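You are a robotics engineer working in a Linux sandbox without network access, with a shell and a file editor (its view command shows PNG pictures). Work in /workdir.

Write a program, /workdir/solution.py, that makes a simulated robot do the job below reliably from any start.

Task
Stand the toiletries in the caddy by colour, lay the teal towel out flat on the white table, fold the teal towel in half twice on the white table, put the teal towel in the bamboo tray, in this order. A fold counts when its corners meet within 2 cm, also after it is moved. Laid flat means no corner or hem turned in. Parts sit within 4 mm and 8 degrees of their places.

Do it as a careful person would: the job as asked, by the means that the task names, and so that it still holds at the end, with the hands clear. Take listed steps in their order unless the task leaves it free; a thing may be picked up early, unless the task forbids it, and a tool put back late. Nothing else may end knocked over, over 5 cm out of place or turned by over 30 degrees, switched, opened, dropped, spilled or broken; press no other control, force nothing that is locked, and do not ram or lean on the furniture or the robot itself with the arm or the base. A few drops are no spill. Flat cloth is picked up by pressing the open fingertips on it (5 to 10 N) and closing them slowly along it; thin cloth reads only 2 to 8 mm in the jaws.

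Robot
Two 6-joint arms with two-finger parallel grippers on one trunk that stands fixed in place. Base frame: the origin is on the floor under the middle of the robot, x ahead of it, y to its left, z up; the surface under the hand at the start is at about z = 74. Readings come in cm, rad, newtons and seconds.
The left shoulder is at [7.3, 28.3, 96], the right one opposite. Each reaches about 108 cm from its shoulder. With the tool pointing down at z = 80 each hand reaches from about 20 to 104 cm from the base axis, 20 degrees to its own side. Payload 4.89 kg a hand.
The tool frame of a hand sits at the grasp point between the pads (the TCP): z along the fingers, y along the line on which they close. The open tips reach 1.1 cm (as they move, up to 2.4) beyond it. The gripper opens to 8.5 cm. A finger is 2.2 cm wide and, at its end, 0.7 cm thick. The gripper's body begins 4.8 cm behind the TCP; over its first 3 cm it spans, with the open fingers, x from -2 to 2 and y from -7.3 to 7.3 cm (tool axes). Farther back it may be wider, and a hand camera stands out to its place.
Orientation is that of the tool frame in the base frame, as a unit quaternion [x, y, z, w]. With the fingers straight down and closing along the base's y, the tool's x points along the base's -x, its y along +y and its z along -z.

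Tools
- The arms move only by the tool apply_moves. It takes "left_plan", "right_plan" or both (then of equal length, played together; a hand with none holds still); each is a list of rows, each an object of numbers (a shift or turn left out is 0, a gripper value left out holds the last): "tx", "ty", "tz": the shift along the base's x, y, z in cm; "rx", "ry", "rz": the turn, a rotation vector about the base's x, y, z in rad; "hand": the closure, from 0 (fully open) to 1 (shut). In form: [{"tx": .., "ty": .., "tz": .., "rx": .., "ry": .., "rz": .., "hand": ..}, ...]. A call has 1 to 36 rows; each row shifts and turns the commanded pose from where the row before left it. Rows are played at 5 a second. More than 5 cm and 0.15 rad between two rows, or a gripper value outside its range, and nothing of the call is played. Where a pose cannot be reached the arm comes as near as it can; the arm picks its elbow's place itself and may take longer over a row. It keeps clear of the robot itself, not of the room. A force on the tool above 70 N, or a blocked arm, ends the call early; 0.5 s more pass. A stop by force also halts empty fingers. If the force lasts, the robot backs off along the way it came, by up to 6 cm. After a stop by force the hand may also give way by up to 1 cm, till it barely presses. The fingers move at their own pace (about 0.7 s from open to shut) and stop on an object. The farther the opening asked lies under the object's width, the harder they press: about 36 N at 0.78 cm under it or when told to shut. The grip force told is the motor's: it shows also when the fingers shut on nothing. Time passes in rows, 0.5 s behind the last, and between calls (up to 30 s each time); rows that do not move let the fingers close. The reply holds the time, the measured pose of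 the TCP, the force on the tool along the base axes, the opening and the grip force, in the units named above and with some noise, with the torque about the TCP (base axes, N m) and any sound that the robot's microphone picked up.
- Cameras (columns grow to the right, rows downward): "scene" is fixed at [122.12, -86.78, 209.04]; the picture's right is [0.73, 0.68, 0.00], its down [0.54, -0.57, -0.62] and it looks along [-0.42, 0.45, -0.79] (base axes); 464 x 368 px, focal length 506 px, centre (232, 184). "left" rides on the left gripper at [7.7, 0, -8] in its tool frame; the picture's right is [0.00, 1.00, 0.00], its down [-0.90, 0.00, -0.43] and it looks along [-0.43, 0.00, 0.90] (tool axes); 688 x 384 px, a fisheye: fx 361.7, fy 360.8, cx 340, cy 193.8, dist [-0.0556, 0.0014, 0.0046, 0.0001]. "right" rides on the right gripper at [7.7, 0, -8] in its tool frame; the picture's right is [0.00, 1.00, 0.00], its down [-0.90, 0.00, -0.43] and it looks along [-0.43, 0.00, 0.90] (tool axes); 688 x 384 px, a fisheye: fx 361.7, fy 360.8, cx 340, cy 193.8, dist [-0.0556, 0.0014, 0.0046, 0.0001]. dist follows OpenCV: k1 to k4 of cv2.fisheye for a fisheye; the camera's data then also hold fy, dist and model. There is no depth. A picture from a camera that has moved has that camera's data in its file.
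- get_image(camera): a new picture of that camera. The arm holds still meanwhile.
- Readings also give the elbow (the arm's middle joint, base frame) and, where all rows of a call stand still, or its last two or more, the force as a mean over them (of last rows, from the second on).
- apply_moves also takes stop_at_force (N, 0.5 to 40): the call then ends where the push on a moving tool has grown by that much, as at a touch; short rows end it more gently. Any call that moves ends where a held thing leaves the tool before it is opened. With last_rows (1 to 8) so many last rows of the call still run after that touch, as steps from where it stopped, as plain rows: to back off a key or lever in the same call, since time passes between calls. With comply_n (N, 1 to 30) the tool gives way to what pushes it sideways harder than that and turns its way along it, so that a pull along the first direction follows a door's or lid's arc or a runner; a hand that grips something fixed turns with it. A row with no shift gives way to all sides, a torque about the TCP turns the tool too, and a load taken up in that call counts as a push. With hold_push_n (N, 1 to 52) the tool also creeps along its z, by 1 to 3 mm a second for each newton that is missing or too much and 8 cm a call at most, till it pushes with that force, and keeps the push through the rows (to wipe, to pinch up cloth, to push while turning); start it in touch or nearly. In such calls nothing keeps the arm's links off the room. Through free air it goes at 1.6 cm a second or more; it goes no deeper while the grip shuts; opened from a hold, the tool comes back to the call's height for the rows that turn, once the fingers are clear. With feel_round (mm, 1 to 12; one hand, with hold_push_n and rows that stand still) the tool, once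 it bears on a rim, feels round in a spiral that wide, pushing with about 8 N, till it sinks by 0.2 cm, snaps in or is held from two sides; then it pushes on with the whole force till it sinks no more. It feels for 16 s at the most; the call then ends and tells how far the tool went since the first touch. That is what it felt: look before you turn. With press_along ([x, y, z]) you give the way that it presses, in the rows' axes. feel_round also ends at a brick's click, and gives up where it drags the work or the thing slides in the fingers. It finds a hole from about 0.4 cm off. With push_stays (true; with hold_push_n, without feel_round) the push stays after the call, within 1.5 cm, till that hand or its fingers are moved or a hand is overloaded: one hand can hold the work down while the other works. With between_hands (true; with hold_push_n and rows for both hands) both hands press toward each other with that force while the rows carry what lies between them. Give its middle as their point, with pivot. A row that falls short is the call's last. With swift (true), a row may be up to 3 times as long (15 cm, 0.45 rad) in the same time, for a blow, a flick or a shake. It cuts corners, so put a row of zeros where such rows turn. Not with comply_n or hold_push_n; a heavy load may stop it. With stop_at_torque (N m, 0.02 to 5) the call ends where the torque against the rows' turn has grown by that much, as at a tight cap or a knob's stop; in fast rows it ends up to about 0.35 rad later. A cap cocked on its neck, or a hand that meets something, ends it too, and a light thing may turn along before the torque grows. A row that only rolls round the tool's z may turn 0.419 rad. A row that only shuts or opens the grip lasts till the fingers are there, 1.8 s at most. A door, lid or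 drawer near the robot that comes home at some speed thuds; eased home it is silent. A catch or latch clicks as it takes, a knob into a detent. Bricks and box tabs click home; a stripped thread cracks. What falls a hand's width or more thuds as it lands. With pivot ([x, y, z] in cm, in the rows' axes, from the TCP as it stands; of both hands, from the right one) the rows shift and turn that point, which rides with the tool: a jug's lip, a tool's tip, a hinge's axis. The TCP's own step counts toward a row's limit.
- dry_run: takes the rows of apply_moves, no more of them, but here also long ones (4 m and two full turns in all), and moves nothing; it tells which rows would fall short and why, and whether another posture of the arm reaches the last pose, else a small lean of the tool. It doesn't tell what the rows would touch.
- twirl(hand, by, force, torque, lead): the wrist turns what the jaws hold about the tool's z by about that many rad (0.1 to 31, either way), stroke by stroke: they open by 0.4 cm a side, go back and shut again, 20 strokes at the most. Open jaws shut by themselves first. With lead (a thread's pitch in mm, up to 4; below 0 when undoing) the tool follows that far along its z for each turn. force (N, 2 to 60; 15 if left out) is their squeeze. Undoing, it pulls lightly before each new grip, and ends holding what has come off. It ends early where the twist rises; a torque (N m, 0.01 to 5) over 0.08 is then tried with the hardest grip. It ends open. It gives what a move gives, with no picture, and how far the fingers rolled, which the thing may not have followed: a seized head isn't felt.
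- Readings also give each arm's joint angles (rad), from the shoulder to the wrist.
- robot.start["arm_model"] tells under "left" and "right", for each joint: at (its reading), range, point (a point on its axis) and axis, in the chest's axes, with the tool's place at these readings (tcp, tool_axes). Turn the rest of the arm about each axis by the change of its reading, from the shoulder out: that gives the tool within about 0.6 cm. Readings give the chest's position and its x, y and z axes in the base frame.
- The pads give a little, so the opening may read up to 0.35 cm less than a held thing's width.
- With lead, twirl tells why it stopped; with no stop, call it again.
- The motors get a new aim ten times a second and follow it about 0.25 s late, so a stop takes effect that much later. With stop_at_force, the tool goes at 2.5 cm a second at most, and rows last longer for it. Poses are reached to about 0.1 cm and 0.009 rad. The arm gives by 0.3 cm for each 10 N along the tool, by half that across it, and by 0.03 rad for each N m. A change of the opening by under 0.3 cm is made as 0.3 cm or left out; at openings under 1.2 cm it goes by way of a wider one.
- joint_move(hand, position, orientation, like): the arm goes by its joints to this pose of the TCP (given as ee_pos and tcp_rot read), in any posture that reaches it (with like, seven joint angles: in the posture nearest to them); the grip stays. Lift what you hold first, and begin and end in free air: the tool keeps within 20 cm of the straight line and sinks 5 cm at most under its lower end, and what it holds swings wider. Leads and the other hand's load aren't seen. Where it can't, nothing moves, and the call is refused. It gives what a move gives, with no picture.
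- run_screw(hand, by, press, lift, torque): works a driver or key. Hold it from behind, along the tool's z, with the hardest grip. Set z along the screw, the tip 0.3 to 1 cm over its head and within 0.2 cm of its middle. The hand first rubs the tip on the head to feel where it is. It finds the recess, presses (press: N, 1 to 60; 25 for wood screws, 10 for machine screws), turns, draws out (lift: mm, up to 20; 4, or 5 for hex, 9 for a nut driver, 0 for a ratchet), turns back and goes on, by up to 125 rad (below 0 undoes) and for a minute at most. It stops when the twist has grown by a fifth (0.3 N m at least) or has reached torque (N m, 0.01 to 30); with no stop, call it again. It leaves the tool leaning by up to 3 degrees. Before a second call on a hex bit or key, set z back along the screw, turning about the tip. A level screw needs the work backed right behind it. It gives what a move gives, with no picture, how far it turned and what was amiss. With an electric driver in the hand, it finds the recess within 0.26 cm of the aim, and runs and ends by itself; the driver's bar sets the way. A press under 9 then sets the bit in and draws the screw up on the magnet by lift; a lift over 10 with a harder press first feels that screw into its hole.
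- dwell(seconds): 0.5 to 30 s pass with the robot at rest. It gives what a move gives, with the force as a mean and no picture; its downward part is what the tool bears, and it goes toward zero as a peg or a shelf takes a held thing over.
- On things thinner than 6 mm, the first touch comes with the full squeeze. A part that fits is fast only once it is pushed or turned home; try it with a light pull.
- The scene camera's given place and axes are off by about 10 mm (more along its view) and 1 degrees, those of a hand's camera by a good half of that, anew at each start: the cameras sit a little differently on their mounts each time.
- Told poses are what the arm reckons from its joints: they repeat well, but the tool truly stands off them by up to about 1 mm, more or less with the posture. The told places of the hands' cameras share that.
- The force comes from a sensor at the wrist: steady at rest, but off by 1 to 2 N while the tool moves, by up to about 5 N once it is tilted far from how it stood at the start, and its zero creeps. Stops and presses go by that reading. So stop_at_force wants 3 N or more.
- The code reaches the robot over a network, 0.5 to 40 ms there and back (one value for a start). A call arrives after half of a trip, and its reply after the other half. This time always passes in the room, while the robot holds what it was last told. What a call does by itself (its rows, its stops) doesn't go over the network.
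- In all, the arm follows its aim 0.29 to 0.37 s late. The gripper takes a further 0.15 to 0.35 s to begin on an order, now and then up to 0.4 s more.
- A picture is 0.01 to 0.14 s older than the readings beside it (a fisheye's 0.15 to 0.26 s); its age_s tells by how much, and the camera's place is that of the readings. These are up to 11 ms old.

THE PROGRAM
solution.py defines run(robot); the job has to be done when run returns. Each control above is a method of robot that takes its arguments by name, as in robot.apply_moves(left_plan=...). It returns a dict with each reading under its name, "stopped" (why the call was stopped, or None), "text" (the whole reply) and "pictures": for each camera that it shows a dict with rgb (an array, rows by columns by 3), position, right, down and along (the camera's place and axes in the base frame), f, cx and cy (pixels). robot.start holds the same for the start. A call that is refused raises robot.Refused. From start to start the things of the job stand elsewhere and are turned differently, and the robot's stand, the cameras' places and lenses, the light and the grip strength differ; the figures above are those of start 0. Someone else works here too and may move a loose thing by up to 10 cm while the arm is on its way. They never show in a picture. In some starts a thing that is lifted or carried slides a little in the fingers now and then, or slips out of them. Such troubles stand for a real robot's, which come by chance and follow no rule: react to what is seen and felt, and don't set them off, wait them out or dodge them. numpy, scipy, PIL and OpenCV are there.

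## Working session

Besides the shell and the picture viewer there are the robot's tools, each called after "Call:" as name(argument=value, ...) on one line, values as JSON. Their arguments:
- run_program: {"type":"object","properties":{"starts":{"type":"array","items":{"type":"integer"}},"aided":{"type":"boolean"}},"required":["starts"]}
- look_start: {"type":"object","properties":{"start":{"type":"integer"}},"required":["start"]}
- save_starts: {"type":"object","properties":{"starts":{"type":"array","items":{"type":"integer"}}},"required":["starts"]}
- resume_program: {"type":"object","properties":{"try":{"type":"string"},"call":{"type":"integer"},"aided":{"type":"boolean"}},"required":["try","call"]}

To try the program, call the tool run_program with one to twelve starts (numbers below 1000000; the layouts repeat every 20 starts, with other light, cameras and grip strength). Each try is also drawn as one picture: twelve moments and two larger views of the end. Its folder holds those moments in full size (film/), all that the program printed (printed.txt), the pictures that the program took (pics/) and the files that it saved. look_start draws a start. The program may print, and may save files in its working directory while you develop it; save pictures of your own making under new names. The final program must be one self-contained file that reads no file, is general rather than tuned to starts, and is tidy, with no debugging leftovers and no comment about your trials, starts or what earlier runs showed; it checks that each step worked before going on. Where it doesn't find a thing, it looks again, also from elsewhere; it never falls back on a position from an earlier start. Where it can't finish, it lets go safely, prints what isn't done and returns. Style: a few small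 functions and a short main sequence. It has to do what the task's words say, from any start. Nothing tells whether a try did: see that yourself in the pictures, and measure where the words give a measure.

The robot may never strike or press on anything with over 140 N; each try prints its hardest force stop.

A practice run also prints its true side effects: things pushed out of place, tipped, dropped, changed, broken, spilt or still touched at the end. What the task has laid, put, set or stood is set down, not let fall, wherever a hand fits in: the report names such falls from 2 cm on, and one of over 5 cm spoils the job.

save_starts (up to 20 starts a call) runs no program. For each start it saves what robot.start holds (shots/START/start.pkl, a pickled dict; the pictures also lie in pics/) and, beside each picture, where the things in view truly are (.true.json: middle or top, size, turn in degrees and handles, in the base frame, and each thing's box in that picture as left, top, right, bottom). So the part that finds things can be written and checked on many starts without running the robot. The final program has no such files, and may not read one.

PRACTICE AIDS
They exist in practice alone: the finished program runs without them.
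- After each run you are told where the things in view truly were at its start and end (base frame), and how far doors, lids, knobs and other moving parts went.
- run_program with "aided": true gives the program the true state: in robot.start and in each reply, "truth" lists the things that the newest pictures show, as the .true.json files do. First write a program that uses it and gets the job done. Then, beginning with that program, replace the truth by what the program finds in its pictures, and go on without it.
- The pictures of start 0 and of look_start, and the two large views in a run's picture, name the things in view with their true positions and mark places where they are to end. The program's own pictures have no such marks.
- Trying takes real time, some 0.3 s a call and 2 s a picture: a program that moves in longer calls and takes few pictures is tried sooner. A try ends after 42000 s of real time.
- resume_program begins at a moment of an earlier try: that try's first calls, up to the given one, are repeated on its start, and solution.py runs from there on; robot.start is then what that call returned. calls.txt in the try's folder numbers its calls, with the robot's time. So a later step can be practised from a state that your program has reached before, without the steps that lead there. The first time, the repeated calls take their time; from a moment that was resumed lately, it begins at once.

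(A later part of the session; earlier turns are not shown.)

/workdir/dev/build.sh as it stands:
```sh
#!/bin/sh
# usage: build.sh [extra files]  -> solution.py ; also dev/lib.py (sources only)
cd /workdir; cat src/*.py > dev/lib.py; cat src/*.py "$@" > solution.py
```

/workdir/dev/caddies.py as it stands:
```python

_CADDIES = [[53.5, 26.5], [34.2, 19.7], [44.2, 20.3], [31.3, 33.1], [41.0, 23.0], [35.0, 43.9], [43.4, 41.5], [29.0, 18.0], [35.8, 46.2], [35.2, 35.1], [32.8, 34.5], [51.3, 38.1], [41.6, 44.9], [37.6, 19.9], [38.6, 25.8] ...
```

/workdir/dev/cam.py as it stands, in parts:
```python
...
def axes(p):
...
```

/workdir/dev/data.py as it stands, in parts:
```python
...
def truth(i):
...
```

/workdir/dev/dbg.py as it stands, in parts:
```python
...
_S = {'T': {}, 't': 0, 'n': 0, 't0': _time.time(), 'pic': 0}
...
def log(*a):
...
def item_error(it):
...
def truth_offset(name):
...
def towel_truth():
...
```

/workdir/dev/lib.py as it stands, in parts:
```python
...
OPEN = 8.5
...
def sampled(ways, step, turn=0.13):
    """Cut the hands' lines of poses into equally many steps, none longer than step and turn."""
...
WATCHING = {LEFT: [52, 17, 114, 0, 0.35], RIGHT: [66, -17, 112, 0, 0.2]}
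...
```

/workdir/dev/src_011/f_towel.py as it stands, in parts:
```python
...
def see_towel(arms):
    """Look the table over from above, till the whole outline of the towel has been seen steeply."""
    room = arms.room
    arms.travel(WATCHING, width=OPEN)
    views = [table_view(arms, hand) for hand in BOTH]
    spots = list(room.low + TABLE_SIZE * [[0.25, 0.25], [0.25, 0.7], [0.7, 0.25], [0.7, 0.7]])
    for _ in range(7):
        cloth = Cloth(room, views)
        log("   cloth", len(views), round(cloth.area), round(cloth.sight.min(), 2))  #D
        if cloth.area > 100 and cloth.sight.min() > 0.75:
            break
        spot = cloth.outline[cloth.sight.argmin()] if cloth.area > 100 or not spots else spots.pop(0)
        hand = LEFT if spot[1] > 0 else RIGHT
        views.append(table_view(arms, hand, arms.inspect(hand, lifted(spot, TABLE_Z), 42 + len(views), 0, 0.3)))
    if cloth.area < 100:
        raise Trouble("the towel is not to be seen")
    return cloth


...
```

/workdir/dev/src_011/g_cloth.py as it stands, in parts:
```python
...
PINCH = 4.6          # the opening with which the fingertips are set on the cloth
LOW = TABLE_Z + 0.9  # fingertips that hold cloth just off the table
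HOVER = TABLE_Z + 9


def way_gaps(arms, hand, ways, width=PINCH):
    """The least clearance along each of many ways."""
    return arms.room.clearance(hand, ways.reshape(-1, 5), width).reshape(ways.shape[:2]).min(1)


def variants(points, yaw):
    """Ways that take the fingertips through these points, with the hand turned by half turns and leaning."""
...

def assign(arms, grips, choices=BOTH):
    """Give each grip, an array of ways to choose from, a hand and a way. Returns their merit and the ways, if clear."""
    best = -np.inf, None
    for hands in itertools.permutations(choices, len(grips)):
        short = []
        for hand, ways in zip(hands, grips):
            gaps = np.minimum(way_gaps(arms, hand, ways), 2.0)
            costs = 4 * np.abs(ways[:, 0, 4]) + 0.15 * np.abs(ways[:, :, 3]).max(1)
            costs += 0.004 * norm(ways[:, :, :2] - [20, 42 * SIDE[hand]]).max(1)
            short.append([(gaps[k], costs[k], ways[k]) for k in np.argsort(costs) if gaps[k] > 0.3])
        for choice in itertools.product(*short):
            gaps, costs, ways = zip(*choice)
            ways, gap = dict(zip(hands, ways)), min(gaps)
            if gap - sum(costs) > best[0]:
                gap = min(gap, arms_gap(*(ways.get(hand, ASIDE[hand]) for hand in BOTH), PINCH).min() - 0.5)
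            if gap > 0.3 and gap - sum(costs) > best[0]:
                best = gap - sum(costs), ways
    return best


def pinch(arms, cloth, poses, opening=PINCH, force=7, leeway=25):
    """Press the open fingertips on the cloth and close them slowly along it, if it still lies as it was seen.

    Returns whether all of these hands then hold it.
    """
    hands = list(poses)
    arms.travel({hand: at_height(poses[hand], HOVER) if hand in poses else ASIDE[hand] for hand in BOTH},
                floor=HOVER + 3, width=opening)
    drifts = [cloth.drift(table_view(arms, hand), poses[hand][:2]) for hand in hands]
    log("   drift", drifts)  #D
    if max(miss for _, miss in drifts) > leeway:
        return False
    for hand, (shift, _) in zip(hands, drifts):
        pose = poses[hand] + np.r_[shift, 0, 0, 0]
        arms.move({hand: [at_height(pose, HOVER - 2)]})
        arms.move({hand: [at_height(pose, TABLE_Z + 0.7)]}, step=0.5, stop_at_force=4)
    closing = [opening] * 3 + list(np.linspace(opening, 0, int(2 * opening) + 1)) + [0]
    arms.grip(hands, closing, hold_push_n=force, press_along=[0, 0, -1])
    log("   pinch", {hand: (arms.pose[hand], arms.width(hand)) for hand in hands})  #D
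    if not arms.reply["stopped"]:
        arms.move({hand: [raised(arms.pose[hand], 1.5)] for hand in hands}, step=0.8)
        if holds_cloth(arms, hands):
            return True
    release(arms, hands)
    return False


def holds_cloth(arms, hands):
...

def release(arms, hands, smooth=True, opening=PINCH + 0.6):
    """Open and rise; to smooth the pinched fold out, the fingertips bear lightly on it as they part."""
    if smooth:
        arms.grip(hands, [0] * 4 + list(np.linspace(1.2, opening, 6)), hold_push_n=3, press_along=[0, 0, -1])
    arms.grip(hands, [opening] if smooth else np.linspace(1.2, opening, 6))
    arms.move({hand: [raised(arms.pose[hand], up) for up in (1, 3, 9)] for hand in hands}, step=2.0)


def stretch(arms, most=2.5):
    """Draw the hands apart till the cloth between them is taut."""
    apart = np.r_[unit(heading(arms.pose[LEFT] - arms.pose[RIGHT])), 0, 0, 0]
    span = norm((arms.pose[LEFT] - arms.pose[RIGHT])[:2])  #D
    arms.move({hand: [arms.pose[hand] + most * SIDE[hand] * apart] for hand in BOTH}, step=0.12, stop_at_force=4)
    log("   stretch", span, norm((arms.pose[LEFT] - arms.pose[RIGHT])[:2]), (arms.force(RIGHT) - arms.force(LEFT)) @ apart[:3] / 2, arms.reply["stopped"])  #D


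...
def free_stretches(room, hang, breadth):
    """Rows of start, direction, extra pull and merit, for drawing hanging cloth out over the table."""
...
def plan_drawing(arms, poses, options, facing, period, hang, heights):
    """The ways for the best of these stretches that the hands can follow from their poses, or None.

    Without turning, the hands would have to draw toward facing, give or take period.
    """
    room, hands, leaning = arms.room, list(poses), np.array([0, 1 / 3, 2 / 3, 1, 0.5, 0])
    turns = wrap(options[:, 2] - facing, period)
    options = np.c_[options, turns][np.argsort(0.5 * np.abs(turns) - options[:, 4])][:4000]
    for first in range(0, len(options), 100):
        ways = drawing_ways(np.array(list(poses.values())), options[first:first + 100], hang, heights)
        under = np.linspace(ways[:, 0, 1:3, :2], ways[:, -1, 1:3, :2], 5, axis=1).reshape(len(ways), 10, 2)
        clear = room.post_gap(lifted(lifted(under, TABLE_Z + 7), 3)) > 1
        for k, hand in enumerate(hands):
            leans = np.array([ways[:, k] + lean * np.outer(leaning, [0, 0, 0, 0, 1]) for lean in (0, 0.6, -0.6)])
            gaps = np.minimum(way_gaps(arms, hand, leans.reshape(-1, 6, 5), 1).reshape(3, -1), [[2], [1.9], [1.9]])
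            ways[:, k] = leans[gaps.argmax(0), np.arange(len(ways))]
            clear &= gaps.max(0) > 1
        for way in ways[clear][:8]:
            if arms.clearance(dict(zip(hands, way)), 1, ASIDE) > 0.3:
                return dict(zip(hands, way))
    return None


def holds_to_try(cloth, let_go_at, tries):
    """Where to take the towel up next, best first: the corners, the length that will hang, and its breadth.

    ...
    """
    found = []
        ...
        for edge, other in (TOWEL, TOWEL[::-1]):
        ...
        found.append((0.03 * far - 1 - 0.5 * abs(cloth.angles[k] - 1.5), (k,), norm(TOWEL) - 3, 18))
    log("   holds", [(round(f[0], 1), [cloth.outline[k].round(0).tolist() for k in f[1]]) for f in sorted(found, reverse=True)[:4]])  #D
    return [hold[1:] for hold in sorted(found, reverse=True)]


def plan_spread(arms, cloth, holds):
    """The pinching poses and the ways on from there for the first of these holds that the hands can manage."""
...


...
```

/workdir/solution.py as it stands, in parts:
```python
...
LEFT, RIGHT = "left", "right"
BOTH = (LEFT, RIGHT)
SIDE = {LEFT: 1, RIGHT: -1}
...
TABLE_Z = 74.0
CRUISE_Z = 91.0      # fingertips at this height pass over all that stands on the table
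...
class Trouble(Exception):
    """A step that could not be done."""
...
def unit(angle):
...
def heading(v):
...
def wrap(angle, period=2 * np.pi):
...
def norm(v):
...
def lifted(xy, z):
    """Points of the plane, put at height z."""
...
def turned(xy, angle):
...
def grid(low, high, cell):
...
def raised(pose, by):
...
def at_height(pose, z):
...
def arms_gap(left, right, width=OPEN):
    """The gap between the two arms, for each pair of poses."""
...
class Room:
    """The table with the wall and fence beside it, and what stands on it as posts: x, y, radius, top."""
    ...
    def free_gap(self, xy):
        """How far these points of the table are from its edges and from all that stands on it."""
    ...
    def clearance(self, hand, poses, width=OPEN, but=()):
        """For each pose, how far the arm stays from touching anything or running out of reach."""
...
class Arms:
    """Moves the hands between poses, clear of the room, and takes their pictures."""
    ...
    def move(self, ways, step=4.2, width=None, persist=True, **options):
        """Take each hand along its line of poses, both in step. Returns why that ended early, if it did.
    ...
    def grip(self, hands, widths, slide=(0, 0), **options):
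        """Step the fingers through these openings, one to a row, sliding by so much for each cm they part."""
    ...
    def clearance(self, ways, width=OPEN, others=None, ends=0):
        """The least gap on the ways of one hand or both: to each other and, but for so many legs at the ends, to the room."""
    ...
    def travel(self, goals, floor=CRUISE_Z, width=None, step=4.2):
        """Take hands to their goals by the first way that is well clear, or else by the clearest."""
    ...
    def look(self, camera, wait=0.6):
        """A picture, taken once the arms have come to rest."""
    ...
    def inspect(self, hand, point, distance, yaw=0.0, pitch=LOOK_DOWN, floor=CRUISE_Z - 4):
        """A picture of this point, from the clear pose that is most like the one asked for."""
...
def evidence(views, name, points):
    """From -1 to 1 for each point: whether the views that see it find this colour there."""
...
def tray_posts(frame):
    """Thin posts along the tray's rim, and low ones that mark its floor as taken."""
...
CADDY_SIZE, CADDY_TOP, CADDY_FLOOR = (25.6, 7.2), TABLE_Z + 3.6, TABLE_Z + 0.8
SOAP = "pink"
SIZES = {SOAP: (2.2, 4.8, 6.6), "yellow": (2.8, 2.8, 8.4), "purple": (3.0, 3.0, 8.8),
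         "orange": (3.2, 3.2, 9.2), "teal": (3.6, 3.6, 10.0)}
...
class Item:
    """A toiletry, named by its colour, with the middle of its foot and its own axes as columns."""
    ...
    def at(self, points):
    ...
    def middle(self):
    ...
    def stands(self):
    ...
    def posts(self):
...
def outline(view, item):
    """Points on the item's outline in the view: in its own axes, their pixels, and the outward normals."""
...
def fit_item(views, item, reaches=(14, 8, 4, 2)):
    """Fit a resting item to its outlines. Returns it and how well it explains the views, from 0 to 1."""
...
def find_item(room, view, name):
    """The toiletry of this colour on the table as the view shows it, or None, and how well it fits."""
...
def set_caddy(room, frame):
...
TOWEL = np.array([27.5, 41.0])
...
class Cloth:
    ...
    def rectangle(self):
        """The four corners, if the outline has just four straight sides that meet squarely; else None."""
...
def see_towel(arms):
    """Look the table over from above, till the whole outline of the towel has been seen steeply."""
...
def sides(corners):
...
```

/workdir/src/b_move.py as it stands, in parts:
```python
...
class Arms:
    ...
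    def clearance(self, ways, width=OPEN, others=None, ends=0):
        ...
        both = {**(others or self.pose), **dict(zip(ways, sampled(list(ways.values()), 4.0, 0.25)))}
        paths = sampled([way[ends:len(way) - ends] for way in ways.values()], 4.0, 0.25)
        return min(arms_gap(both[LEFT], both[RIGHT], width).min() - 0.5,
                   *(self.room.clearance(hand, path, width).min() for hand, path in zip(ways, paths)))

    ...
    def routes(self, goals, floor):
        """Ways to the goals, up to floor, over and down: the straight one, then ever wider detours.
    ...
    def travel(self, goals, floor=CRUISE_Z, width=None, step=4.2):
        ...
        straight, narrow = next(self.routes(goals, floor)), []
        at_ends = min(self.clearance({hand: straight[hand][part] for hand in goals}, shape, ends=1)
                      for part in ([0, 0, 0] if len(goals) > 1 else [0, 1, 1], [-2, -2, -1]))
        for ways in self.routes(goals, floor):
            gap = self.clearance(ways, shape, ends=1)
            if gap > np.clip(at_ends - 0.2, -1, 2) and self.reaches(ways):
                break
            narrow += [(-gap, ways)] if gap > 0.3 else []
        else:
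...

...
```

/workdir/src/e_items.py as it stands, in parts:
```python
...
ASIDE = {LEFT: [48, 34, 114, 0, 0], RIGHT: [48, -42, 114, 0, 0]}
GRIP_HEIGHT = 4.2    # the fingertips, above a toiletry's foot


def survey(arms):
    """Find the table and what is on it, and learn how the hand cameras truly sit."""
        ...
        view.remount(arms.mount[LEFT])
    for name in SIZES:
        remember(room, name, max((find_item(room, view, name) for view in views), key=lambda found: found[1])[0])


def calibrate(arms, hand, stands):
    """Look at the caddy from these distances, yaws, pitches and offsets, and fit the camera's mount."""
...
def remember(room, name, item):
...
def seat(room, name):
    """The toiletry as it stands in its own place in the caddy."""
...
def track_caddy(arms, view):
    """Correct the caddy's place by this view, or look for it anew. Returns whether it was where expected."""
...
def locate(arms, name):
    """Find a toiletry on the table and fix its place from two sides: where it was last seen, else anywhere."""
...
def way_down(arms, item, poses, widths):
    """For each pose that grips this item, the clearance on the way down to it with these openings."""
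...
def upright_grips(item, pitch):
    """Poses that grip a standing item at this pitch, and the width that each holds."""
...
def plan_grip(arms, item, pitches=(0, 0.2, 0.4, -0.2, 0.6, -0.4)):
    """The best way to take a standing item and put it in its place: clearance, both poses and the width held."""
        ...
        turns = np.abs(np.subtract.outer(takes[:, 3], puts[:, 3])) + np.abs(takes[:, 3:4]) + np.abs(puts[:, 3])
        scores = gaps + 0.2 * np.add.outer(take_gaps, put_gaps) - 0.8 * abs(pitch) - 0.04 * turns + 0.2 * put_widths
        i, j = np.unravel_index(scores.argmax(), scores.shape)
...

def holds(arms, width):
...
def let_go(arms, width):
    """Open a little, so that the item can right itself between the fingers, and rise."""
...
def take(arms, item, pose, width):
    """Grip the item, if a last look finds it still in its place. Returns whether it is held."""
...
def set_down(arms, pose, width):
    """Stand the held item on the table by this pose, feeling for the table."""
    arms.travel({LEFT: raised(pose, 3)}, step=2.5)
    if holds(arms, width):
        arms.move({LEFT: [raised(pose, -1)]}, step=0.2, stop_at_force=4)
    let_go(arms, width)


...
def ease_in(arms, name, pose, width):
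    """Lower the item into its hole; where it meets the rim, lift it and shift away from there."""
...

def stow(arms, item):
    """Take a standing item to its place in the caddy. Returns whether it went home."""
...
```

```bash
cd /workdir; python3 - <<'E'
p='src/e_items.py'; s=open(p).read()
s=s.replace('''    for name in SIZES:
        remember(room, name, max((find_item(room, view, name) for view in views), key=lambda found: found[1])[0])
''','''    for name in SIZES:
        remember(room, name, max((find_item(room, view, name) for view in views), key=lambda found: found[1])[0])
    cells = grid(room.low, room.high, 2.0)
    room.posts["towel"] = lifted(lifted(cells[evidence(views, "teal", lifted(cells, TABLE_Z + 1)) > 0], 1), TABLE_Z - 2)
''')
s=s.replace("- 0.04 * turns + 0.2 * put_widths","- 0.04 * turns - 0.1 * put_widths")
a=s.index('def stow(arms')
s=s[:a]+'''def square_up(arms, soap, width):
    """Close once on the two faces of the soap that are not this far apart: that sets it true to the hand."""
    poses, widths = map(np.concatenate, zip(*(upright_grips(soap, pitch) for pitch in (0, 0.3, -0.3))))
    gaps = way_down(arms, soap, poses, widths + 2.2) - 9 * (widths == width)
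    k = np.argmax(gaps - np.abs(poses[:, 3:]) @ [0.04, 0.8])
    if gaps[k] > 0.3 and take(arms, soap, poses[k], widths[k]):
        let_go(arms, widths[k])


def line_up(arms, name, put, width):
    """Bring the held item down to just over its hole, looking at the caddy twice. Returns the pose that seats it."""
    room, yaw = arms.room, put[3] - arms.room.caddy[2]
    arms.travel({LEFT: at_height(put, CRUISE_Z)}, step=2.2)
    for above in (5.0, 1.3):
        if not (holds(arms, width) and track_caddy(arms, arms.look(LEFT))):
            raise Trouble("the toiletry has slipped or the caddy has moved")
        put = np.r_[seat(room, name).at([0, 0, GRIP_HEIGHT]), put[3] + wrap(room.caddy[2] + yaw - put[3]), put[4]]
        arms.move({LEFT: [at_height(put, arms.pose[LEFT][2])]}, step=2.2)
        arms.move({LEFT: [at_height(put, CADDY_TOP + GRIP_HEIGHT + above)]}, step=1.0, stop_at_force=5)
    return put


def stow(arms, item):
    """Take a standing item to its place in the caddy, or else put it back. Returns whether it went home."""
    gap, pose, put, width = plan_grip(arms, item)
    log(item.name, item_error(item), "gap", round(gap, 2), pose, put, width)  #D
    if gap < SQUEEZE:
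        raise Trouble(f"there is no room to take the {item.name} toiletry")
    if item.name == SOAP:
        square_up(arms, item, width)
    if not take(arms, item, pose, width):
        return False
    with contextlib.suppress(Trouble):
        if ease_in(arms, item.name, line_up(arms, item.name, put, width), width):
            let_go(arms, width)
            return True
    set_down(arms, pose, width)
    return False


def plan_righting(arms, item, width, lean, sense):
    """Clearance and poses to take a lying item by a grip that leans toward its top and to set it on a free spot.

    From a good lean it is swung upright; else it is laid there so that it can be taken that way next.
    """
    room, point, upright = arms.room, item.at([0, 0, GRIP_HEIGHT - 0.8]), lean > 0.3
    pose = np.r_[point[:2], max(TABLE_Z + 0.5 + 0.8 * abs(lean), point[2] - 0.6),
                 heading(sense * item.axes[:, 2]), sense * lean]
    spots = grid([35, -10], [80, 40], 5).reshape(-1, 2)
    z, pitch = (TABLE_Z + GRIP_HEIGHT - 0.8, sense * (lean - np.pi / 2)) if upright else pose[[2, 4]]
    puts = np.array([[*xy, z, yaw, pitch] for xy in spots[np.argsort(-room.free_gap(spots))[:16]]
                     for yaw in np.arange(-3, 3.1, 0.5)])
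    then = raised(puts, 7) if upright else lifted(puts[:, :4], sense * 0.8) + [0, 0, 0.7, 0, 0]
    gaps = np.min([room.clearance(LEFT, poses, width + 1, [item.name]) for poses in (puts, raised(puts, 14), then)], 0)
    k = np.argmax(np.minimum(gaps, 3) + 0.3 * np.minimum(room.free_gap(puts[:, :2]), 10)
                  - 0.05 * norm(puts[:, :2] - [55, 15]) - 0.1 * abs(puts[:, 3] - pose[3]))
    return min(way_down(arms, item, [pose], width + 2.2)[0], gaps[k]), upright, pose, puts[k]


def stand_up(arms, item):
    """Set a lying item on its foot, or at least move it to where that can be done."""
    width = item.size[1 if abs(item.axes[2, 0]) > 0.7 else 0]
    plans = [plan_righting(arms, item, width, lean, sense) for lean in (0.8, 0.6, 0.4, 0, -0.3, -0.6) for sense in (1, -1)]
    gap, upright, pose, put = max(plans, key=lambda plan: min(plan[0], 1.2) + 0.8 * plan[1])
    log(item.name, "lies", item_error(item), "gap", round(gap, 2), pose, put)  #D
    if gap < SQUEEZE:
        raise Trouble(f"there is no room to take the {item.name} toiletry")
    if take(arms, item, pose, width):
        set_down(arms, put, width)
        remember(arms.room, item.name, Item(item.name, lifted(put[:2], TABLE_Z), np.eye(3)))


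def is_seated(arms, name):
    """Whether the item's colour shows where it would stand in the caddy, from one side or the other."""
    for turn in (np.pi / 2, -np.pi / 2, np.pi / 2):
        view = arms.inspect(LEFT, seat(arms.room, name).middle(), 24, wrap(arms.room.caddy[2] + turn), 0.0)
        if track_caddy(arms, view):
            item = seat(arms.room, name)
            body = item.at(lifted(np.zeros((1, 9, 2)), np.linspace(3.0, 0.7 * item.size[2], 9)))
            seen = fit_item([view], item, (4, 2))[0]
            log("   seated", evidence([view], name, body)[0].round(1), seen.foot - item.foot, truth_offset(name))  #D
            if (evidence([view], name, body) > 0.3).sum() >= 3 and norm(seen.foot - item.foot) < 0.6:
                return True
    return False


def stand_toiletries(arms):
    """Put each toiletry in its place, those that are easy to get at first, and try again where it fails."""
    room, tries = arms.room, dict.fromkeys(SIZES, 0)

    def ease(name):
        item = room.items.get(name)
        return (min(plan_grip(arms, item)[0], 1.0) if item and item.stands() else 0) - 0.3 * tries[name]

    while left := [name for name in SIZES if name not in room.items or not room.items[name].seated]:
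        name = max(left, key=ease)
        tries[name] += 1
        if tries[name] > 12:
            raise Trouble(f"the {name} toiletry would not go into the caddy")
        try:
            item = locate(arms, name)
            if not item.stands():
                stand_up(arms, item)
            elif stow(arms, item):
                remember(room, name, seat(room, name))
        except Trouble as trouble:
            log("TROUBLE", trouble)  #D
            tries[name] += 3
            if is_seated(arms, name):
                remember(room, name, seat(room, name))
        if name in room.items and room.items[name].seated and not is_seated(arms, name):
            remember(room, name, None)
    room.posts.pop("towel", None)
'''
s=s.replace('''GRIP_HEIGHT = 4.2    # the fingertips, above a toiletry's foot
''','''GRIP_HEIGHT = 4.2    # the fingertips, above a toiletry's foot
SQUEEZE = -0.6       # the least reckoned clearance with which the fingers still feel their way down
''')
s=s.replace('''    """Stand the held item on the table by this pose, feeling for the table."""
    arms.travel({LEFT: raised(pose, 3)}, step=2.5)
    if holds(arms, width):
        arms.move({LEFT: [raised(pose, -1)]}, step=0.2, stop_at_force=4)
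    let_go(arms, width)
''','''    """Set the held item on the table by this pose, or else where the hand is, feeling for the table."""
    if holds(arms, width):
        with contextlib.suppress(Trouble):
            arms.travel({LEFT: raised(pose, 3)}, step=2.5)
    if holds(arms, width):
        arms.move({LEFT: [at_height(arms.pose[LEFT], min(pose[2], arms.pose[LEFT][2]) - 1)]}, step=0.2, stop_at_force=4)
    let_go(arms, width)
''')
open(p,'w').write(s)

p='src/g_cloth.py'; s=open(p).read()
a=s.index('def assign('); b=s.index('def pinch(')
s=s[:a]+'''def assign(arms, grips, width, choices=BOTH):
    """All clear ways to give each grip, an array of ways to choose from, a hand and one of them; best first."""
    found = []
    for hands in itertools.permutations(choices, len(grips)):
        short = []
        for hand, ways in zip(hands, grips):
            gaps = np.minimum(way_gaps(arms, hand, ways, width), 2.0)
            costs = 4 * np.abs(ways[:, 0, 4]) + 0.15 * np.abs(ways[:, :, 3]).max(1)
            costs += 0.004 * norm(ways[:, :, :2] - [20, 42 * SIDE[hand]]).max(1)
            short.append([(gaps[k], costs[k], ways[k]) for k in np.argsort(costs) if gaps[k] > 0.3])
        for choice in itertools.product(*short):
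            gaps, costs, ways = zip(*choice)
            ways = dict(zip(hands, ways))
            gap = min(*gaps, arms_gap(*(ways.get(hand, ASIDE[hand]) for hand in BOTH), width).min() - ARMS_APART)
            found += [(sum(costs) - gap, ways)] if gap > 0.3 else []
    return [ways for _, ways in sorted(found, key=lambda entry: entry[0])]


'''+s[b:]
s=s.replace('def way_gaps(arms, hand, ways, width=PINCH)','def way_gaps(arms, hand, ways, width)')
a=s.index('def release('); b=s.index('def stretch(')
s=s[:a]+'''def release(arms, hands, opening=PINCH, smooth=None):
    """Open and rise. To smooth the pinched fold out, the fingertips bear on it as they part and slide this way."""
    widths = list(np.linspace(1.2, opening + 0.6, int(opening) + 2))
    if smooth is not None:
        arms.grip(hands, widths[:1] * 0 + [0] * 4 + widths, smooth, hold_push_n=3, press_along=[0, 0, -1])
    arms.grip(hands, widths if smooth is None else widths[-1:])
    arms.move({hand: [raised(arms.pose[hand], up) for up in (1, 3, 9)] for hand in hands}, step=2.0)


'''.replace('widths[:1] * 0 + ','')+s[b:]
s=s.replace("    release(arms, hands)\n    return False","    release(arms, hands, opening, (0, 0))\n    return False")
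s=s.replace("            if arms.clearance(dict(zip(hands, way)), 1, ASIDE) > 0.3:","            if arms.clearance(dict(zip(hands, way)), 1, ASIDE) > 0.3:")
a=s.index('def plan_spread(')
s=s[:a]+'''def plan_lay(arms, points, yaw, opening, drawing, choices=BOTH):
    """The poses that pinch the cloth at these points and the ways on from there by plan_drawing; or None."""
    grips = [variants([[*xy, z] for z in (LOW, HOVER, drawing[-1][0])], yaw) for xy in points]
    for ways in assign(arms, grips, opening, choices)[:4]:
        poses = {hand: way[0] for hand, way in ways.items()}
        ways = plan_drawing(arms, poses, *drawing)
        log("   plan", np.round(points, 1).tolist(), ways and {h: np.r_[poses[h][3:], w[[3, 5]].ravel()].round(1).tolist() for h, w in ways.items()}, ways and round(arms.clearance(ways, 1, ASIDE), 1))  #D
        if ways:
            return poses, ways
    return None


def lay(arms, cloth, poses, ways, opening, force=7, smooth=0.6, leeway=25):
    """Pinch the cloth, lift it till it hangs, draw it out and let go. Returns whether it was held throughout."""
    hands = list(ways)
    if not pinch(arms, cloth, poses, opening, force, leeway):
        return False
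    stopped = arms.move({hand: ways[hand][:4] for hand in hands}, step=2.5)
    if len(hands) == 2 and holds_cloth(arms, hands):
        stretch(arms)
    arms.robot.dwell(seconds=1.5)
    DEBUG(arms, "   hangs", hands)  #D
    stopped = arms.move({hand: ways[hand][4:] + np.r_[(arms.pose[hand] - ways[hand][3])[:2], 0, 0, 0] for hand in hands}, step=2.0) or stopped
    held = holds_cloth(arms, hands)
    log("   widths", [arms.width(hand) for hand in hands], stopped)  #D
    DEBUG(arms, "   down", hands)  #D
    way = ways[hands[0]]
    release(arms, hands, opening, None if smooth is None else smooth * unit(heading(way[5] - way[3])))
    return held


def spread(arms, cloth, let_go_at, tries):
    """Take the towel up and draw it out over the table once. Returns where the hands let go of it."""
    for corners, hang, breadth in holds_to_try(cloth, let_go_at, tries):
        points = [cloth.outline[k] + (1.9 + max(1.5 - cloth.angles[k], 0)) * cloth.inward[k] for k in corners]
        yaw = heading(points[1] - points[0] if len(points) == 2 else cloth.inward[corners[0]])
        facing, period = yaw - np.pi / 2 * (len(points) - 1), 2 * np.pi if breadth in TOWEL else np.pi
        plan = plan_lay(arms, points, yaw, PINCH, (free_stretches(arms.room, hang, breadth), facing, period, hang,
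                                                   (LOW + 12, LOW + hang + 1.5, LOW)))
        if plan:
            lay(arms, cloth, *plan, PINCH, leeway=25 if cloth.area > 450 else 50)
            return np.array([arms.pose[hand][:2] for hand in plan[0]])
    raise Trouble("there is no way to take the towel up")
'''
s=s.replace("HOVER = TABLE_Z + 9\n","HOVER = TABLE_Z + 9\nARMS_APART = 0.5\n")
s=s.replace('''    log("   drift", drifts)  #D\n''','''    log("   drift", [(d[0].round(1).tolist(), round(d[1])) for d in drifts])  #D\n''')
s=s.replace('''{hand: (arms.pose[hand], arms.width(hand)) for hand in hands})  #D''','''[(hand, round(arms.pose[hand][2], 1), arms.width(hand)) for hand in hands])  #D''')
s=s.replace(''' @ apart[:3] / 2, arms.reply["stopped"])''',''' @ apart[:3] / 2)''')
s=s.replace('''[(round(f[0], 1), [cloth''','''[(round(float(f[0]), 1), [cloth''')
open(p,'w').write(s)
E
cat > dev/main_x4.py <<'E'

def which():
    c = _S['T']['caddy']['centre']
    return int(np.argmin([norm(np.subtract(c[:2], p)) for p in _CADDIES]))
_U = [None]
def rel():
    t = _S['T']['teal towel']; C = towel_truth(); D = np.sort([norm(a - b) for a, b in itertools.combinations(C, 2)])
    return f"meet {D[0]:.1f} {D[1]:.1f} max {D[-1]:.1f}", np.c_[turned(C[:, :2] - C[0, :2], -(_U[0] or 0)), C[:, 2] - 74].round(1).tolist(), t['lies_open'], t['top_z']
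def DEBUG(arms, tag, hands):
    if _U[0] is not None:
        other = [h for h in BOTH if h not in hands]
        arms.look(hands[0], 0.5); arms.robot.get_image(camera='scene'); log(tag, *rel())
def tlog(tag, cloth):
    r = cloth.rectangle()
    log(tag, *rel(), round(cloth.area), None if r is None else sides(r))
def box(cloth):
    r = cloth.rectangle()
    if r is None: r = cv2.boxPoints(cv2.minAreaRect(cloth.outline.astype(np.float32))).astype(float)
    return r
def frame_of(corners, length):
    k = min(range(2), key=lambda k: abs(sides(corners)[[k, k + 2]].mean() - length))
    a, b, c, d = np.roll(corners, -k, 0)
    return (a + d) / 2, (b + c) / 2, (a + b) / 2, (c + d) / 2
def fold_b(arms, cloth, length, two, opening, force):
    p, q, m, n = frame_of(box(cloth), length); e = unit(heading(n - m)); u = unit(heading(q - p))
    points = [m + 1.8 * e, n - 1.8 * e] if two else [(m + n) / 2]
    hang = norm(q - p) / 2 - opening / 2 + 0.5; z = LOW + hang + 2
    options = free_stretches(arms.room, hang + 3, norm(n - m)); options[:, 3] = np.minimum(options[:, 3], 3); options[:, 4] -= 0.1 * norm(options[:, :2] - (m + n) / 2)
    plan = plan_lay(arms, points, heading(u) + np.pi / 2, opening, (options, heading(u), np.pi, hang, (z, z, LOW + 0.5)))
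    if not plan: return None
    w = list(plan[1].values())[0]; _U[0] = heading(w[5] - w[3])
    return lay(arms, cloth, *plan, opening, force, None) and unit(_U[0])
def fold_a(arms, cloth, length, two, inset, opening, force):
    plans = []; corners = box(cloth); reach = inset + opening / 2 + 0.3
    for k in range(4):
        a, b, c, d = np.roll(corners, -k, 0)
        if abs(norm(c - b) - length) > 4: continue
        u, e = unit(heading(c + d - a - b)), unit(heading(b - a))
        ends = [(a + 1.8 * e, d + 1.8 * e), (b - 1.8 * e, c - 1.8 * e)] if two else [((a + b) / 2, (c + d) / 2)]
        grips = []
        for p, q in ends:
            p, q = p + inset * u, q - reach * u
            s = np.array([0, 0.03, 0.25, 0.45, 0.55, 0.75, 0.9, 1])
            z = LOW + (0.4 + 0.6 * (inset > 2)) * s + 0.9 * np.minimum(s, 1 - s) * norm(q - p) + 1.5 * (s > 0) * (s < 0.4)
            grips.append(variants(lifted(p + s[:, None] * (q - p), z), heading(e)))
        plans += [(sum(abs(w[0, 4]) for w in ways.values()), ways, u) for ways in assign(arms, grips, opening)[:1]]
    if not plans: return None
    _, ways, u = min(plans, key=lambda p: p[0]); hands = list(ways); _U[0] = heading(-u)
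    if not pinch(arms, cloth, {h: ways[h][0] for h in hands}, opening, force): return False
    arms.move({h: ways[h][2:5] for h in hands}, step=2.5); DEBUG(arms, '   mid', hands)
    arms.move({h: ways[h][5:] for h in hands}, step=1.5); DEBUG(arms, '   down', hands)
    arms.grip(hands, np.linspace(1.2, opening + 0.6, 6))
    arms.move({h: [arms.pose[h] + np.r_[a * u * (inset > 2), up, 0, 0] for a, up in ((0.5, 1), (opening + 2, 2), (opening + 2, 9))] for h in hands}, step=1.5)
    return -u
def carry(arms, cloth, closed, style, tray, opening, force):
    room = arms.room; p, q, m, n = frame_of(box(cloth), 20.5); u = unit(heading(q - p)); c = (p + q) / 2; length, breadth = norm(q - p), norm(n - m)
    if style == 'edge':
        if abs(closed @ u) < 0.7: u, length, breadth = unit(heading(n - m)), breadth, length
        u = u * np.sign(closed @ u); inset = opening / 2 - 0.3; hang = length - inset - opening / 2 + 0.5; z = LOW + hang + 3.5
        options = np.array([[*(room.tray[:2] - (length / 2 + 1) * unit(a)), a, 2, 0] for a in room.tray[2] + np.array([0, np.pi]) + np.pi / 2 * (length < breadth)]) if tray else free_stretches(room, hang + 3, breadth)
        options[:, 3] = np.minimum(options[:, 3], 3)
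        plan = plan_lay(arms, [c + (length / 2 - inset) * u], heading(u) + np.pi / 2, opening, (options, heading(u), 2 * np.pi, hang, (z, z, LOW + 0.7 + 0.5 * tray)), [RIGHT])
        if not plan: return None
        w = plan[1][RIGHT]; _U[0] = heading(w[5] - w[3])
        return lay(arms, cloth, *plan, opening, force, None) and unit(_U[0])
    goal, turn = (room.tray[:2], wrap(room.tray[2] - heading(u), np.pi)) if tray else (c + 0.3 * ([56, -5] - c), 0)
    for way in variants([[*c, LOW], [*c, LOW + 12], [*goal, LOW + 12], [*goal, LOW + 1]], heading(u))[::5]:
        way[2:, 3] += turn
        if way_gaps(arms, RIGHT, way[None], opening)[0] > 0.3: break
    else: return None
    _U[0] = heading(closed)
    if not pinch(arms, cloth, {RIGHT: way[0]}, opening, force): return False
    arms.move({RIGHT: way[1:2]}, step=1.5); DEBUG(arms, '   hangs', [RIGHT]); _U[0] += turn
    arms.move({RIGHT: way[2:3]}, step=2.5); arms.robot.dwell(seconds=1)
    arms.move({RIGHT: way[3:]}, step=0.5, stop_at_force=4); DEBUG(arms, '   down', [RIGHT])
    release(arms, [RIGHT], min(opening, 7.9), (0, 0))
    return unit(_U[0])
L, S = TOWEL[1], TOWEL[0]
VARIANTS = [
 (('b', S, 1, 4.6, 7), ('b', L, 0, 5, 7)), (('b', S, 1, 4.6, 7), ('b', L, 0, 7, 7)), (('b', S, 1, 3.4, 7), ('b', L, 0, 7.8, 10)), (('b', S, 1, 4.6, 7), ('b', L, 0, 6, 12)),
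 (('a', S, 1, 1.5, 4.6, 7), ('b', L, 0, 7, 10)), (('a', S, 1, 1.5, 4.6, 7), ('a', L, 0, 3.4, 5.4, 8)), (('b', L, 1, 4.6, 7), ('b', S, 1, 5, 7)), (('b', L, 1, 4.6, 7), ('b', S, 1, 7, 10)),
 (('a', L, 1, 1.5, 4.6, 7), ('a', S, 1, 3.4, 5.4, 8)), (('b', S, 1, 4.6, 7), ('a', L, 0, 4.4, 7.4, 10)), (('a', S, 1, 1.5, 4.6, 7), ('b', L, 0, 6, 7)), (('b', L, 1, 4.6, 7), ('b', S, 0, 7, 10))]
def cycle(arms, k):
    let_go_at = np.zeros((0, 2)); _U[0] = None
    for tries in range(8):
        cloth = see_towel(arms); tlog('SEEN', cloth); r = cloth.rectangle()
        if r is not None and (np.sort(sides(r)) > np.repeat(TOWEL, 2) - 1.0 - 0.8 * (tries > 3)).all(): break
        let_go_at = spread(arms, cloth, let_go_at, tries)
    else: return
    for f, (kind, *args) in enumerate(VARIANTS[k]):
        for _ in range(3):
            u = (fold_a if kind == 'a' else fold_b)(arms, cloth, *args)
            cloth = see_towel(arms); tlog(f'FOLD{f + 1} {kind} {args} {u is not False and u is not None}', cloth)
            if u is not False: break
        if u is None or u is False: return
    for tray, style in enumerate(('centre', 'edge')[::1 - 2 * (k % 2)]):
        args = [(7.8, 10), (6, 10), (7, 14)][k % 3]
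        for _ in range(2):
            v = carry(arms, cloth, u, style, tray, *args)
            cloth = see_towel(arms); tlog(f'CARRY {style} {tray} {args} {v is not False and v is not None}', cloth)
            if v is not False: break
        u = u if v is None or v is False else v
def run(robot):
    arms = Arms(robot, Room()); room = arms.room
    survey(arms); n = which()
    try: stand_toiletries(arms)
    except Trouble as e: log('TROUBLE', e)
    room.posts.pop("towel", None)
    for k in (n % 12, (n + 5) % 12):
        try: cycle(arms, k)
        except Trouble as e: log('TROUBLE', e); release(arms, BOTH)
E
sh dev/build.sh dev/caddies.py dev/main_x4.py dev/dbg.py; python3 -c "import ast;ast.parse(open('solution.py').read())"; sed -n '/^def release/,/^def stretch/p' src/g_cloth.py
```

```text
def release(arms, hands, opening=PINCH, smooth=None):
    """Open and rise. To smooth the pinched fold out, the fingertips bear on it as they part and slide this way."""
    widths = list(np.linspace(1.2, opening + 0.6, int(opening) + 2))
    if smooth is not None:
        arms.grip(hands, [0] * 4 + widths, smooth, hold_push_n=3, press_along=[0, 0, -1])
    arms.grip(hands, widths if smooth is None else widths[-1:])
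    arms.move({hand: [raised(arms.pose[hand], up) for up in (1, 3, 9)] for hand in hands}, step=2.0)


def stretch(arms, most=2.5):
```

```bash
cd /workdir; cat > dev/t_m.py <<'E'
import sys, time; sys.path.insert(0,'/workdir/dev')
from data import truth
src=open('/workdir/solution.py').read(); G={}; exec(src,G); globals().update({k:v for k,v in G.items() if not k.startswith('__')})
G['log']=lambda *a: V and print(*a); G['DEBUG']=lambda *a: None; V=0
class Rob:
    Refused=KeyError
    def __init__(s,a): s.a=a
    def dwell(s,**k): return s.a.reply
    def dry_run(s,**k): return {'text':''}
class Mock(Arms):
    def __init__(s,i):
        T=truth(i); room=s.room=Room(); tb=s.tb=np.array(T['white table']['top'][:2]); room.low,room.high=tb-[34,59],tb+[34,59]
        set_caddy(room,np.r_[T['caddy']['centre'][:2],np.radians(T['caddy']['yaw'])]); room.posts['vase']=np.array([[*(tb+[25,45]),7,89.5]])
        room.tray=np.r_[tb+[-15,-37.5],0]; room.posts['tray']=tray_posts(room.tray)
        for k in SIZES: remember(room,k,seat(room,k))
        s.pose={h:np.array(ASIDE[h],float) for h in BOTH}; s.robot=Rob(s); s.aim={h:(np.zeros(3),np.eye(3)) for h in BOTH}
        s.reply={'stopped':None,**{h+k:v for h in BOTH for k,v in (('_gripper_width',.6),('_force',[0,0,0]))}}
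    def move(s,ways,*a,**k):
        for h in ways: s.pose[h]=np.array(ways[h][-1],float)
    def grip(s,*a,**k): pass
class FC:
    def __init__(s,c,size,ang): s.r=np.array(c)+turned(np.array([[1,1],[-1,1],[-1,-1],[1,-1]])*size/2,ang)
    def rectangle(s): return s.r
    def drift(s,*a): return np.zeros(2),0
G['table_view']=lambda *a: None
if __name__=='__main__':
  for k in range(12):
    a=Mock(k); out=[]; t0=time.time()
    for ang in (0,.8,1.57):
        size=np.array([41,27.5]); c=[58,-3]
        for kind,*args in VARIANTS[k]:
            u=(fold_a if kind=='a' else fold_b)(a,FC(c,size,ang),*args); size=size/np.where(size==args[0],2,1); out.append(u is not None)
        for tray in (0,1):
            for st in ('edge','centre'): out.append(carry(a,FC(c,size,ang),unit(ang),st,tray,7,10) is not None)
    print(k,''.join('.x'[not o] for o in out),round(time.time()-t0,1))
  for i,xy,h in ((18,(80.8,5),.17),(8,(53,48.85),1.88),(9,(62,-3),-2),(3,(85,30),0),(5,(35,30),3)):
    a=Mock(i); it=Item('purple',[*xy,75.5],Rotation.from_euler('zyz',[0,np.pi/2,h]).as_matrix()); G['take']=lambda *a: True; V=1; t0=time.time(); G['item_error']=lambda *a:''
    try: stand_up(a,it)
    except Trouble as e: print(e)
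    print(round(time.time()-t0,1))
E
python3 dev/t_m.py
```

```text
Traceback (most recent call last):
  File "/workdir/dev/t_m.py", line 32, in <module>
    u=(fold_a if kind=='a' else fold_b)(a,FC(c,size,ang),*args); size=size/np.where(size==args[0],2,1); out.append(u is not None)
  File "<string>", line 1412, in fold_b
  File "<string>", line 1351, in lay
  File "<string>", line 1215, in pinch
  File "<string>", line 323, in travel
Trouble: there is no clear way for the hands
```

```bash
cd /workdir; cat > /tmp/d.py <<'E'
import sys; sys.path.insert(0,'/workdir/dev')
from t_m import *
import t_m
ot=Mock.travel
def tr(s,goals,floor=91,width=None,step=0):
    try: ot(s,goals,floor,width)
    except Trouble:
        print('FAIL',s.pose,goals, [round(s.clearance(w,4.6,ends=1),1) for w in list(s.routes(goals,floor))[:20]], arms_gap(s.pose[LEFT],s.pose[RIGHT]),arms_gap(goals[LEFT],goals[RIGHT])); raise
Mock.travel=tr
for k in range(12):
    a=Mock(k)
    for ang in (0,.8,1.57):
        size=np.array([41,27.5]); c=[58,-3]
        for kind,*args in VARIANTS[k]:
            try: u=(fold_a if kind=='a' else fold_b)(a,FC(c,size,ang),*args)
            except Trouble: print(k,ang,args)
            size=size/np.where(size==args[0],2,1); a.pose={h:np.array(WATCHING[h],float) for h in BOTH}
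E
python3 /tmp/d.py | cut -c1-600
```

```text
(no output)
```

```bash
cd /workdir; python3 - <<'E'
p='dev/t_m.py'; s=open(p).read()
s=s.replace("    def grip(s,*a,**k): pass\n","    def grip(s,*a,**k): pass\n    def home(s): s.travel(WATCHING,width=OPEN); return s\n")
s=s.replace("fold_b)(a,","fold_b)(a.home(),").replace("carry(a,","carry(a.home(),")
open(p,'w').write(s)
E
python3 dev/t_m.py
```

```text
Traceback (most recent call last):
  File "/workdir/dev/t_m.py", line 33, in <module>
    u=(fold_a if kind=='a' else fold_b)(a.home(),FC(c,size,ang),*args); size=size/np.where(size==args[0],2,1); out.append(u is not None)
                                        ~~~~~~^^
  File "/workdir/dev/t_m.py", line 21, in home
    def home(s): s.travel(WATCHING,width=OPEN); return s
                 ~~~~~~~~^^^^^^^^^^^^^^^^^^^^^
  File "<string>", line 323, in travel
Trouble: there is no clear way for the hands
```

```bash
cd /workdir; cat > /tmp/d.py <<'E'
import sys; sys.path.insert(0,'/workdir/dev')
from t_m import *
ot=Mock.travel
def tr(s,goals,floor=91,width=None,step=0):
    try: ot(s,goals,floor,width)
    except Trouble:
        print('FAIL',s.pose,goals, [float(round(s.clearance(w,8.5,ends=1),1)) for w in list(s.routes(goals,floor))[:20]], arms_gap(s.pose[LEFT],s.pose[RIGHT]),[s.room.clearance(h,[s.pose[h]]) for h in BOTH]); s.pose={h:np.array(WATCHING[h],float) for h in BOTH}
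Mock.travel=tr
exec(open('/workdir/dev/t_m.py').read().split("if __name__=='__main__':")[1].replace('\n  ','\n').replace('V=1','import t_m; t_m.V=1'))
E
python3 /tmp/d.py | cut -c1-500
```

```text
FAIL {'left': array([82.7 , -8.45, 84.4 ,  0.  ,  0.  ]), 'right': array([40.3 , -8.45, 84.4 ,  0.  ,  0.  ])} {'left': [52, 17, 114, 0, 0.35], 'right': [66, -17, 112, 0, 0.2]} [-3.5, -3.5, -3.5, -3.5, -3.5, -3.5, -3.5, -3.5, -3.5, -3.5, -3.5, -3.5, -3.5, -3.5, -3.5, -3.5, -2.0, -2.0, -2.0, -3.5] [8.63] [array([-2.]), array([8.7])]
0 ............x..... 4.7
1 .................. 4.3
FAIL {'left': array([ 77.7 , -14.05,  84.4 ,   0.  ,   0.  ]), 'right': array([ 35.3 , -14.05,  84.4 ,   0.  ,   0.  ])} {'left': [52, 17, 114, 0, 0.35], 'right': [66, -17, 112, 0, 0.2]} [-2.7, -2.7, -2.7, -2.7, -2.7, -2.7, -2.7, -2.7, -2.7, -2.7, -2.7, -2.7, -2.7, -2.7, -2.7, -2.7, -1.2, -1.2, -1.2, -2.7] [12.43] [array([-1.21]), array([8.7])]
2 .................. 4.9
3 .................. 4.2
4 x...........x..... 2.7
5 .................. 2.1
6 .................. 4.6
7 .................. 4.8
8 .................. 2.8
9 .................. 3.2
10 .................. 3.1
11 .................. 4.0
purple lies  gap 1.6 [84.15  5.58 74.9   0.17  0.  ] [65.   5.  74.9  0.5  0. ]
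1.2
purple lies  gap 1.48 [51.97 52.09 74.9   1.88  0.  ] [55.  15.  74.9  1.5  0. ]
1.2
purple lies  gap 1.6 [60.59 -6.09 75.14 -2.    0.8 ] [60.    5.   77.4  -2.   -0.77]
1.2
purple lies  gap -2.87 [88.4  30.   74.98  0.   -0.6 ] [60.   15.   74.98  0.   -0.6 ]
there is no room to take the purple toiletry
1.2
purple lies  gap -1.19 [31.63 30.48 74.9   3.    0.  ] [55.  10.  74.9  1.5  0. ]
there is no room to take the purple toiletry
1.2
```

```bash
cd /workdir; python3 - <<'E'
p='src/b_move.py'; s=open(p).read()
s=s.replace('''        paths = sampled([way[ends:len(way) - ends] for way in ways.values()], 4.0, 0.25)
''','''        paths = sampled([way[ends:len(way) - ends] for way in ways.values()], 4.0, 0.25)
        paths = paths[:, min(ends, paths.shape[1] - 1):]
''')
s=s.replace('''        at_ends = min(self.clearance({hand: straight[hand][part] for hand in goals}, shape, ends=1)
                      for part in ([0, 0, 0] if len(goals) > 1 else [0, 1, 1], [-2, -2, -1]))
''','''        at_start, at_goal = (self.clearance({hand: straight[hand][part] for hand in goals}, shape, ends=1) - 0.2
                             for part in ([0, 1, 1], [-2, -2, -1]))
''')
s=s.replace("if gap > np.clip(at_ends - 0.2, -1, 2) and","if gap > min(max(at_start, 0.3), max(at_goal, -1), 2) and")
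s=s.replace("narrow += [(-gap, ways)] if gap > 0.3 else []","narrow += [(-gap, ways)] if gap > -0.5 else []")
open(p,'w').write(s)
E
sh dev/build.sh dev/caddies.py dev/main_x4.py dev/dbg.py; python3 /tmp/d.py | cut -c1-300 | head -8;  python3 dev/t_f.py | tail -n 4 | cut -c1-230
```

```text
0 ............x..... 3.7
1 .................. 4.2
2 .................. 3.9
3 .................. 4.3
4 x...........x..... 2.7
5 .................. 2.1
6 .................. 4.8
7 .................. 5.2
13 ['left', 'right'] [ 9.2  6.9  5.4  6.   7.1  8.5 10.2 12.  13.8 14.4 15.4 16.8 18.4 20.1 22.2] [np.float64(4.4), np.float64(-0.5)] 0.0
fail 9 {'left': [52, 17, 114, 0, 0.35], 'right': [66, -17, 112, 0, 0.2]} {'left': array([69.8, -7. , 83.5, -1.1,  0. ]), 'right': array([32.7, 17.7, 83.5, -0.5,  0. ])}
two 600 3 34 66 0.02 0.99 [40.8 50.8 65.1]
one 300 0 8 20 0.01 0.01 [24.3 42.7 56. ]
```

```bash
cd /workdir; python3 - <<'E'
p='src/f_towel.py'; s=open(p).read()
s=s.replace("    arms.travel(WATCHING, width=OPEN)\n","    arms.travel(WATCHING)\n    arms.grip(BOTH, [OPEN])\n")
open(p,'w').write(s)
E
sh dev/build.sh dev/caddies.py dev/main_x4.py dev/dbg.py
```

```text
(no output)
```

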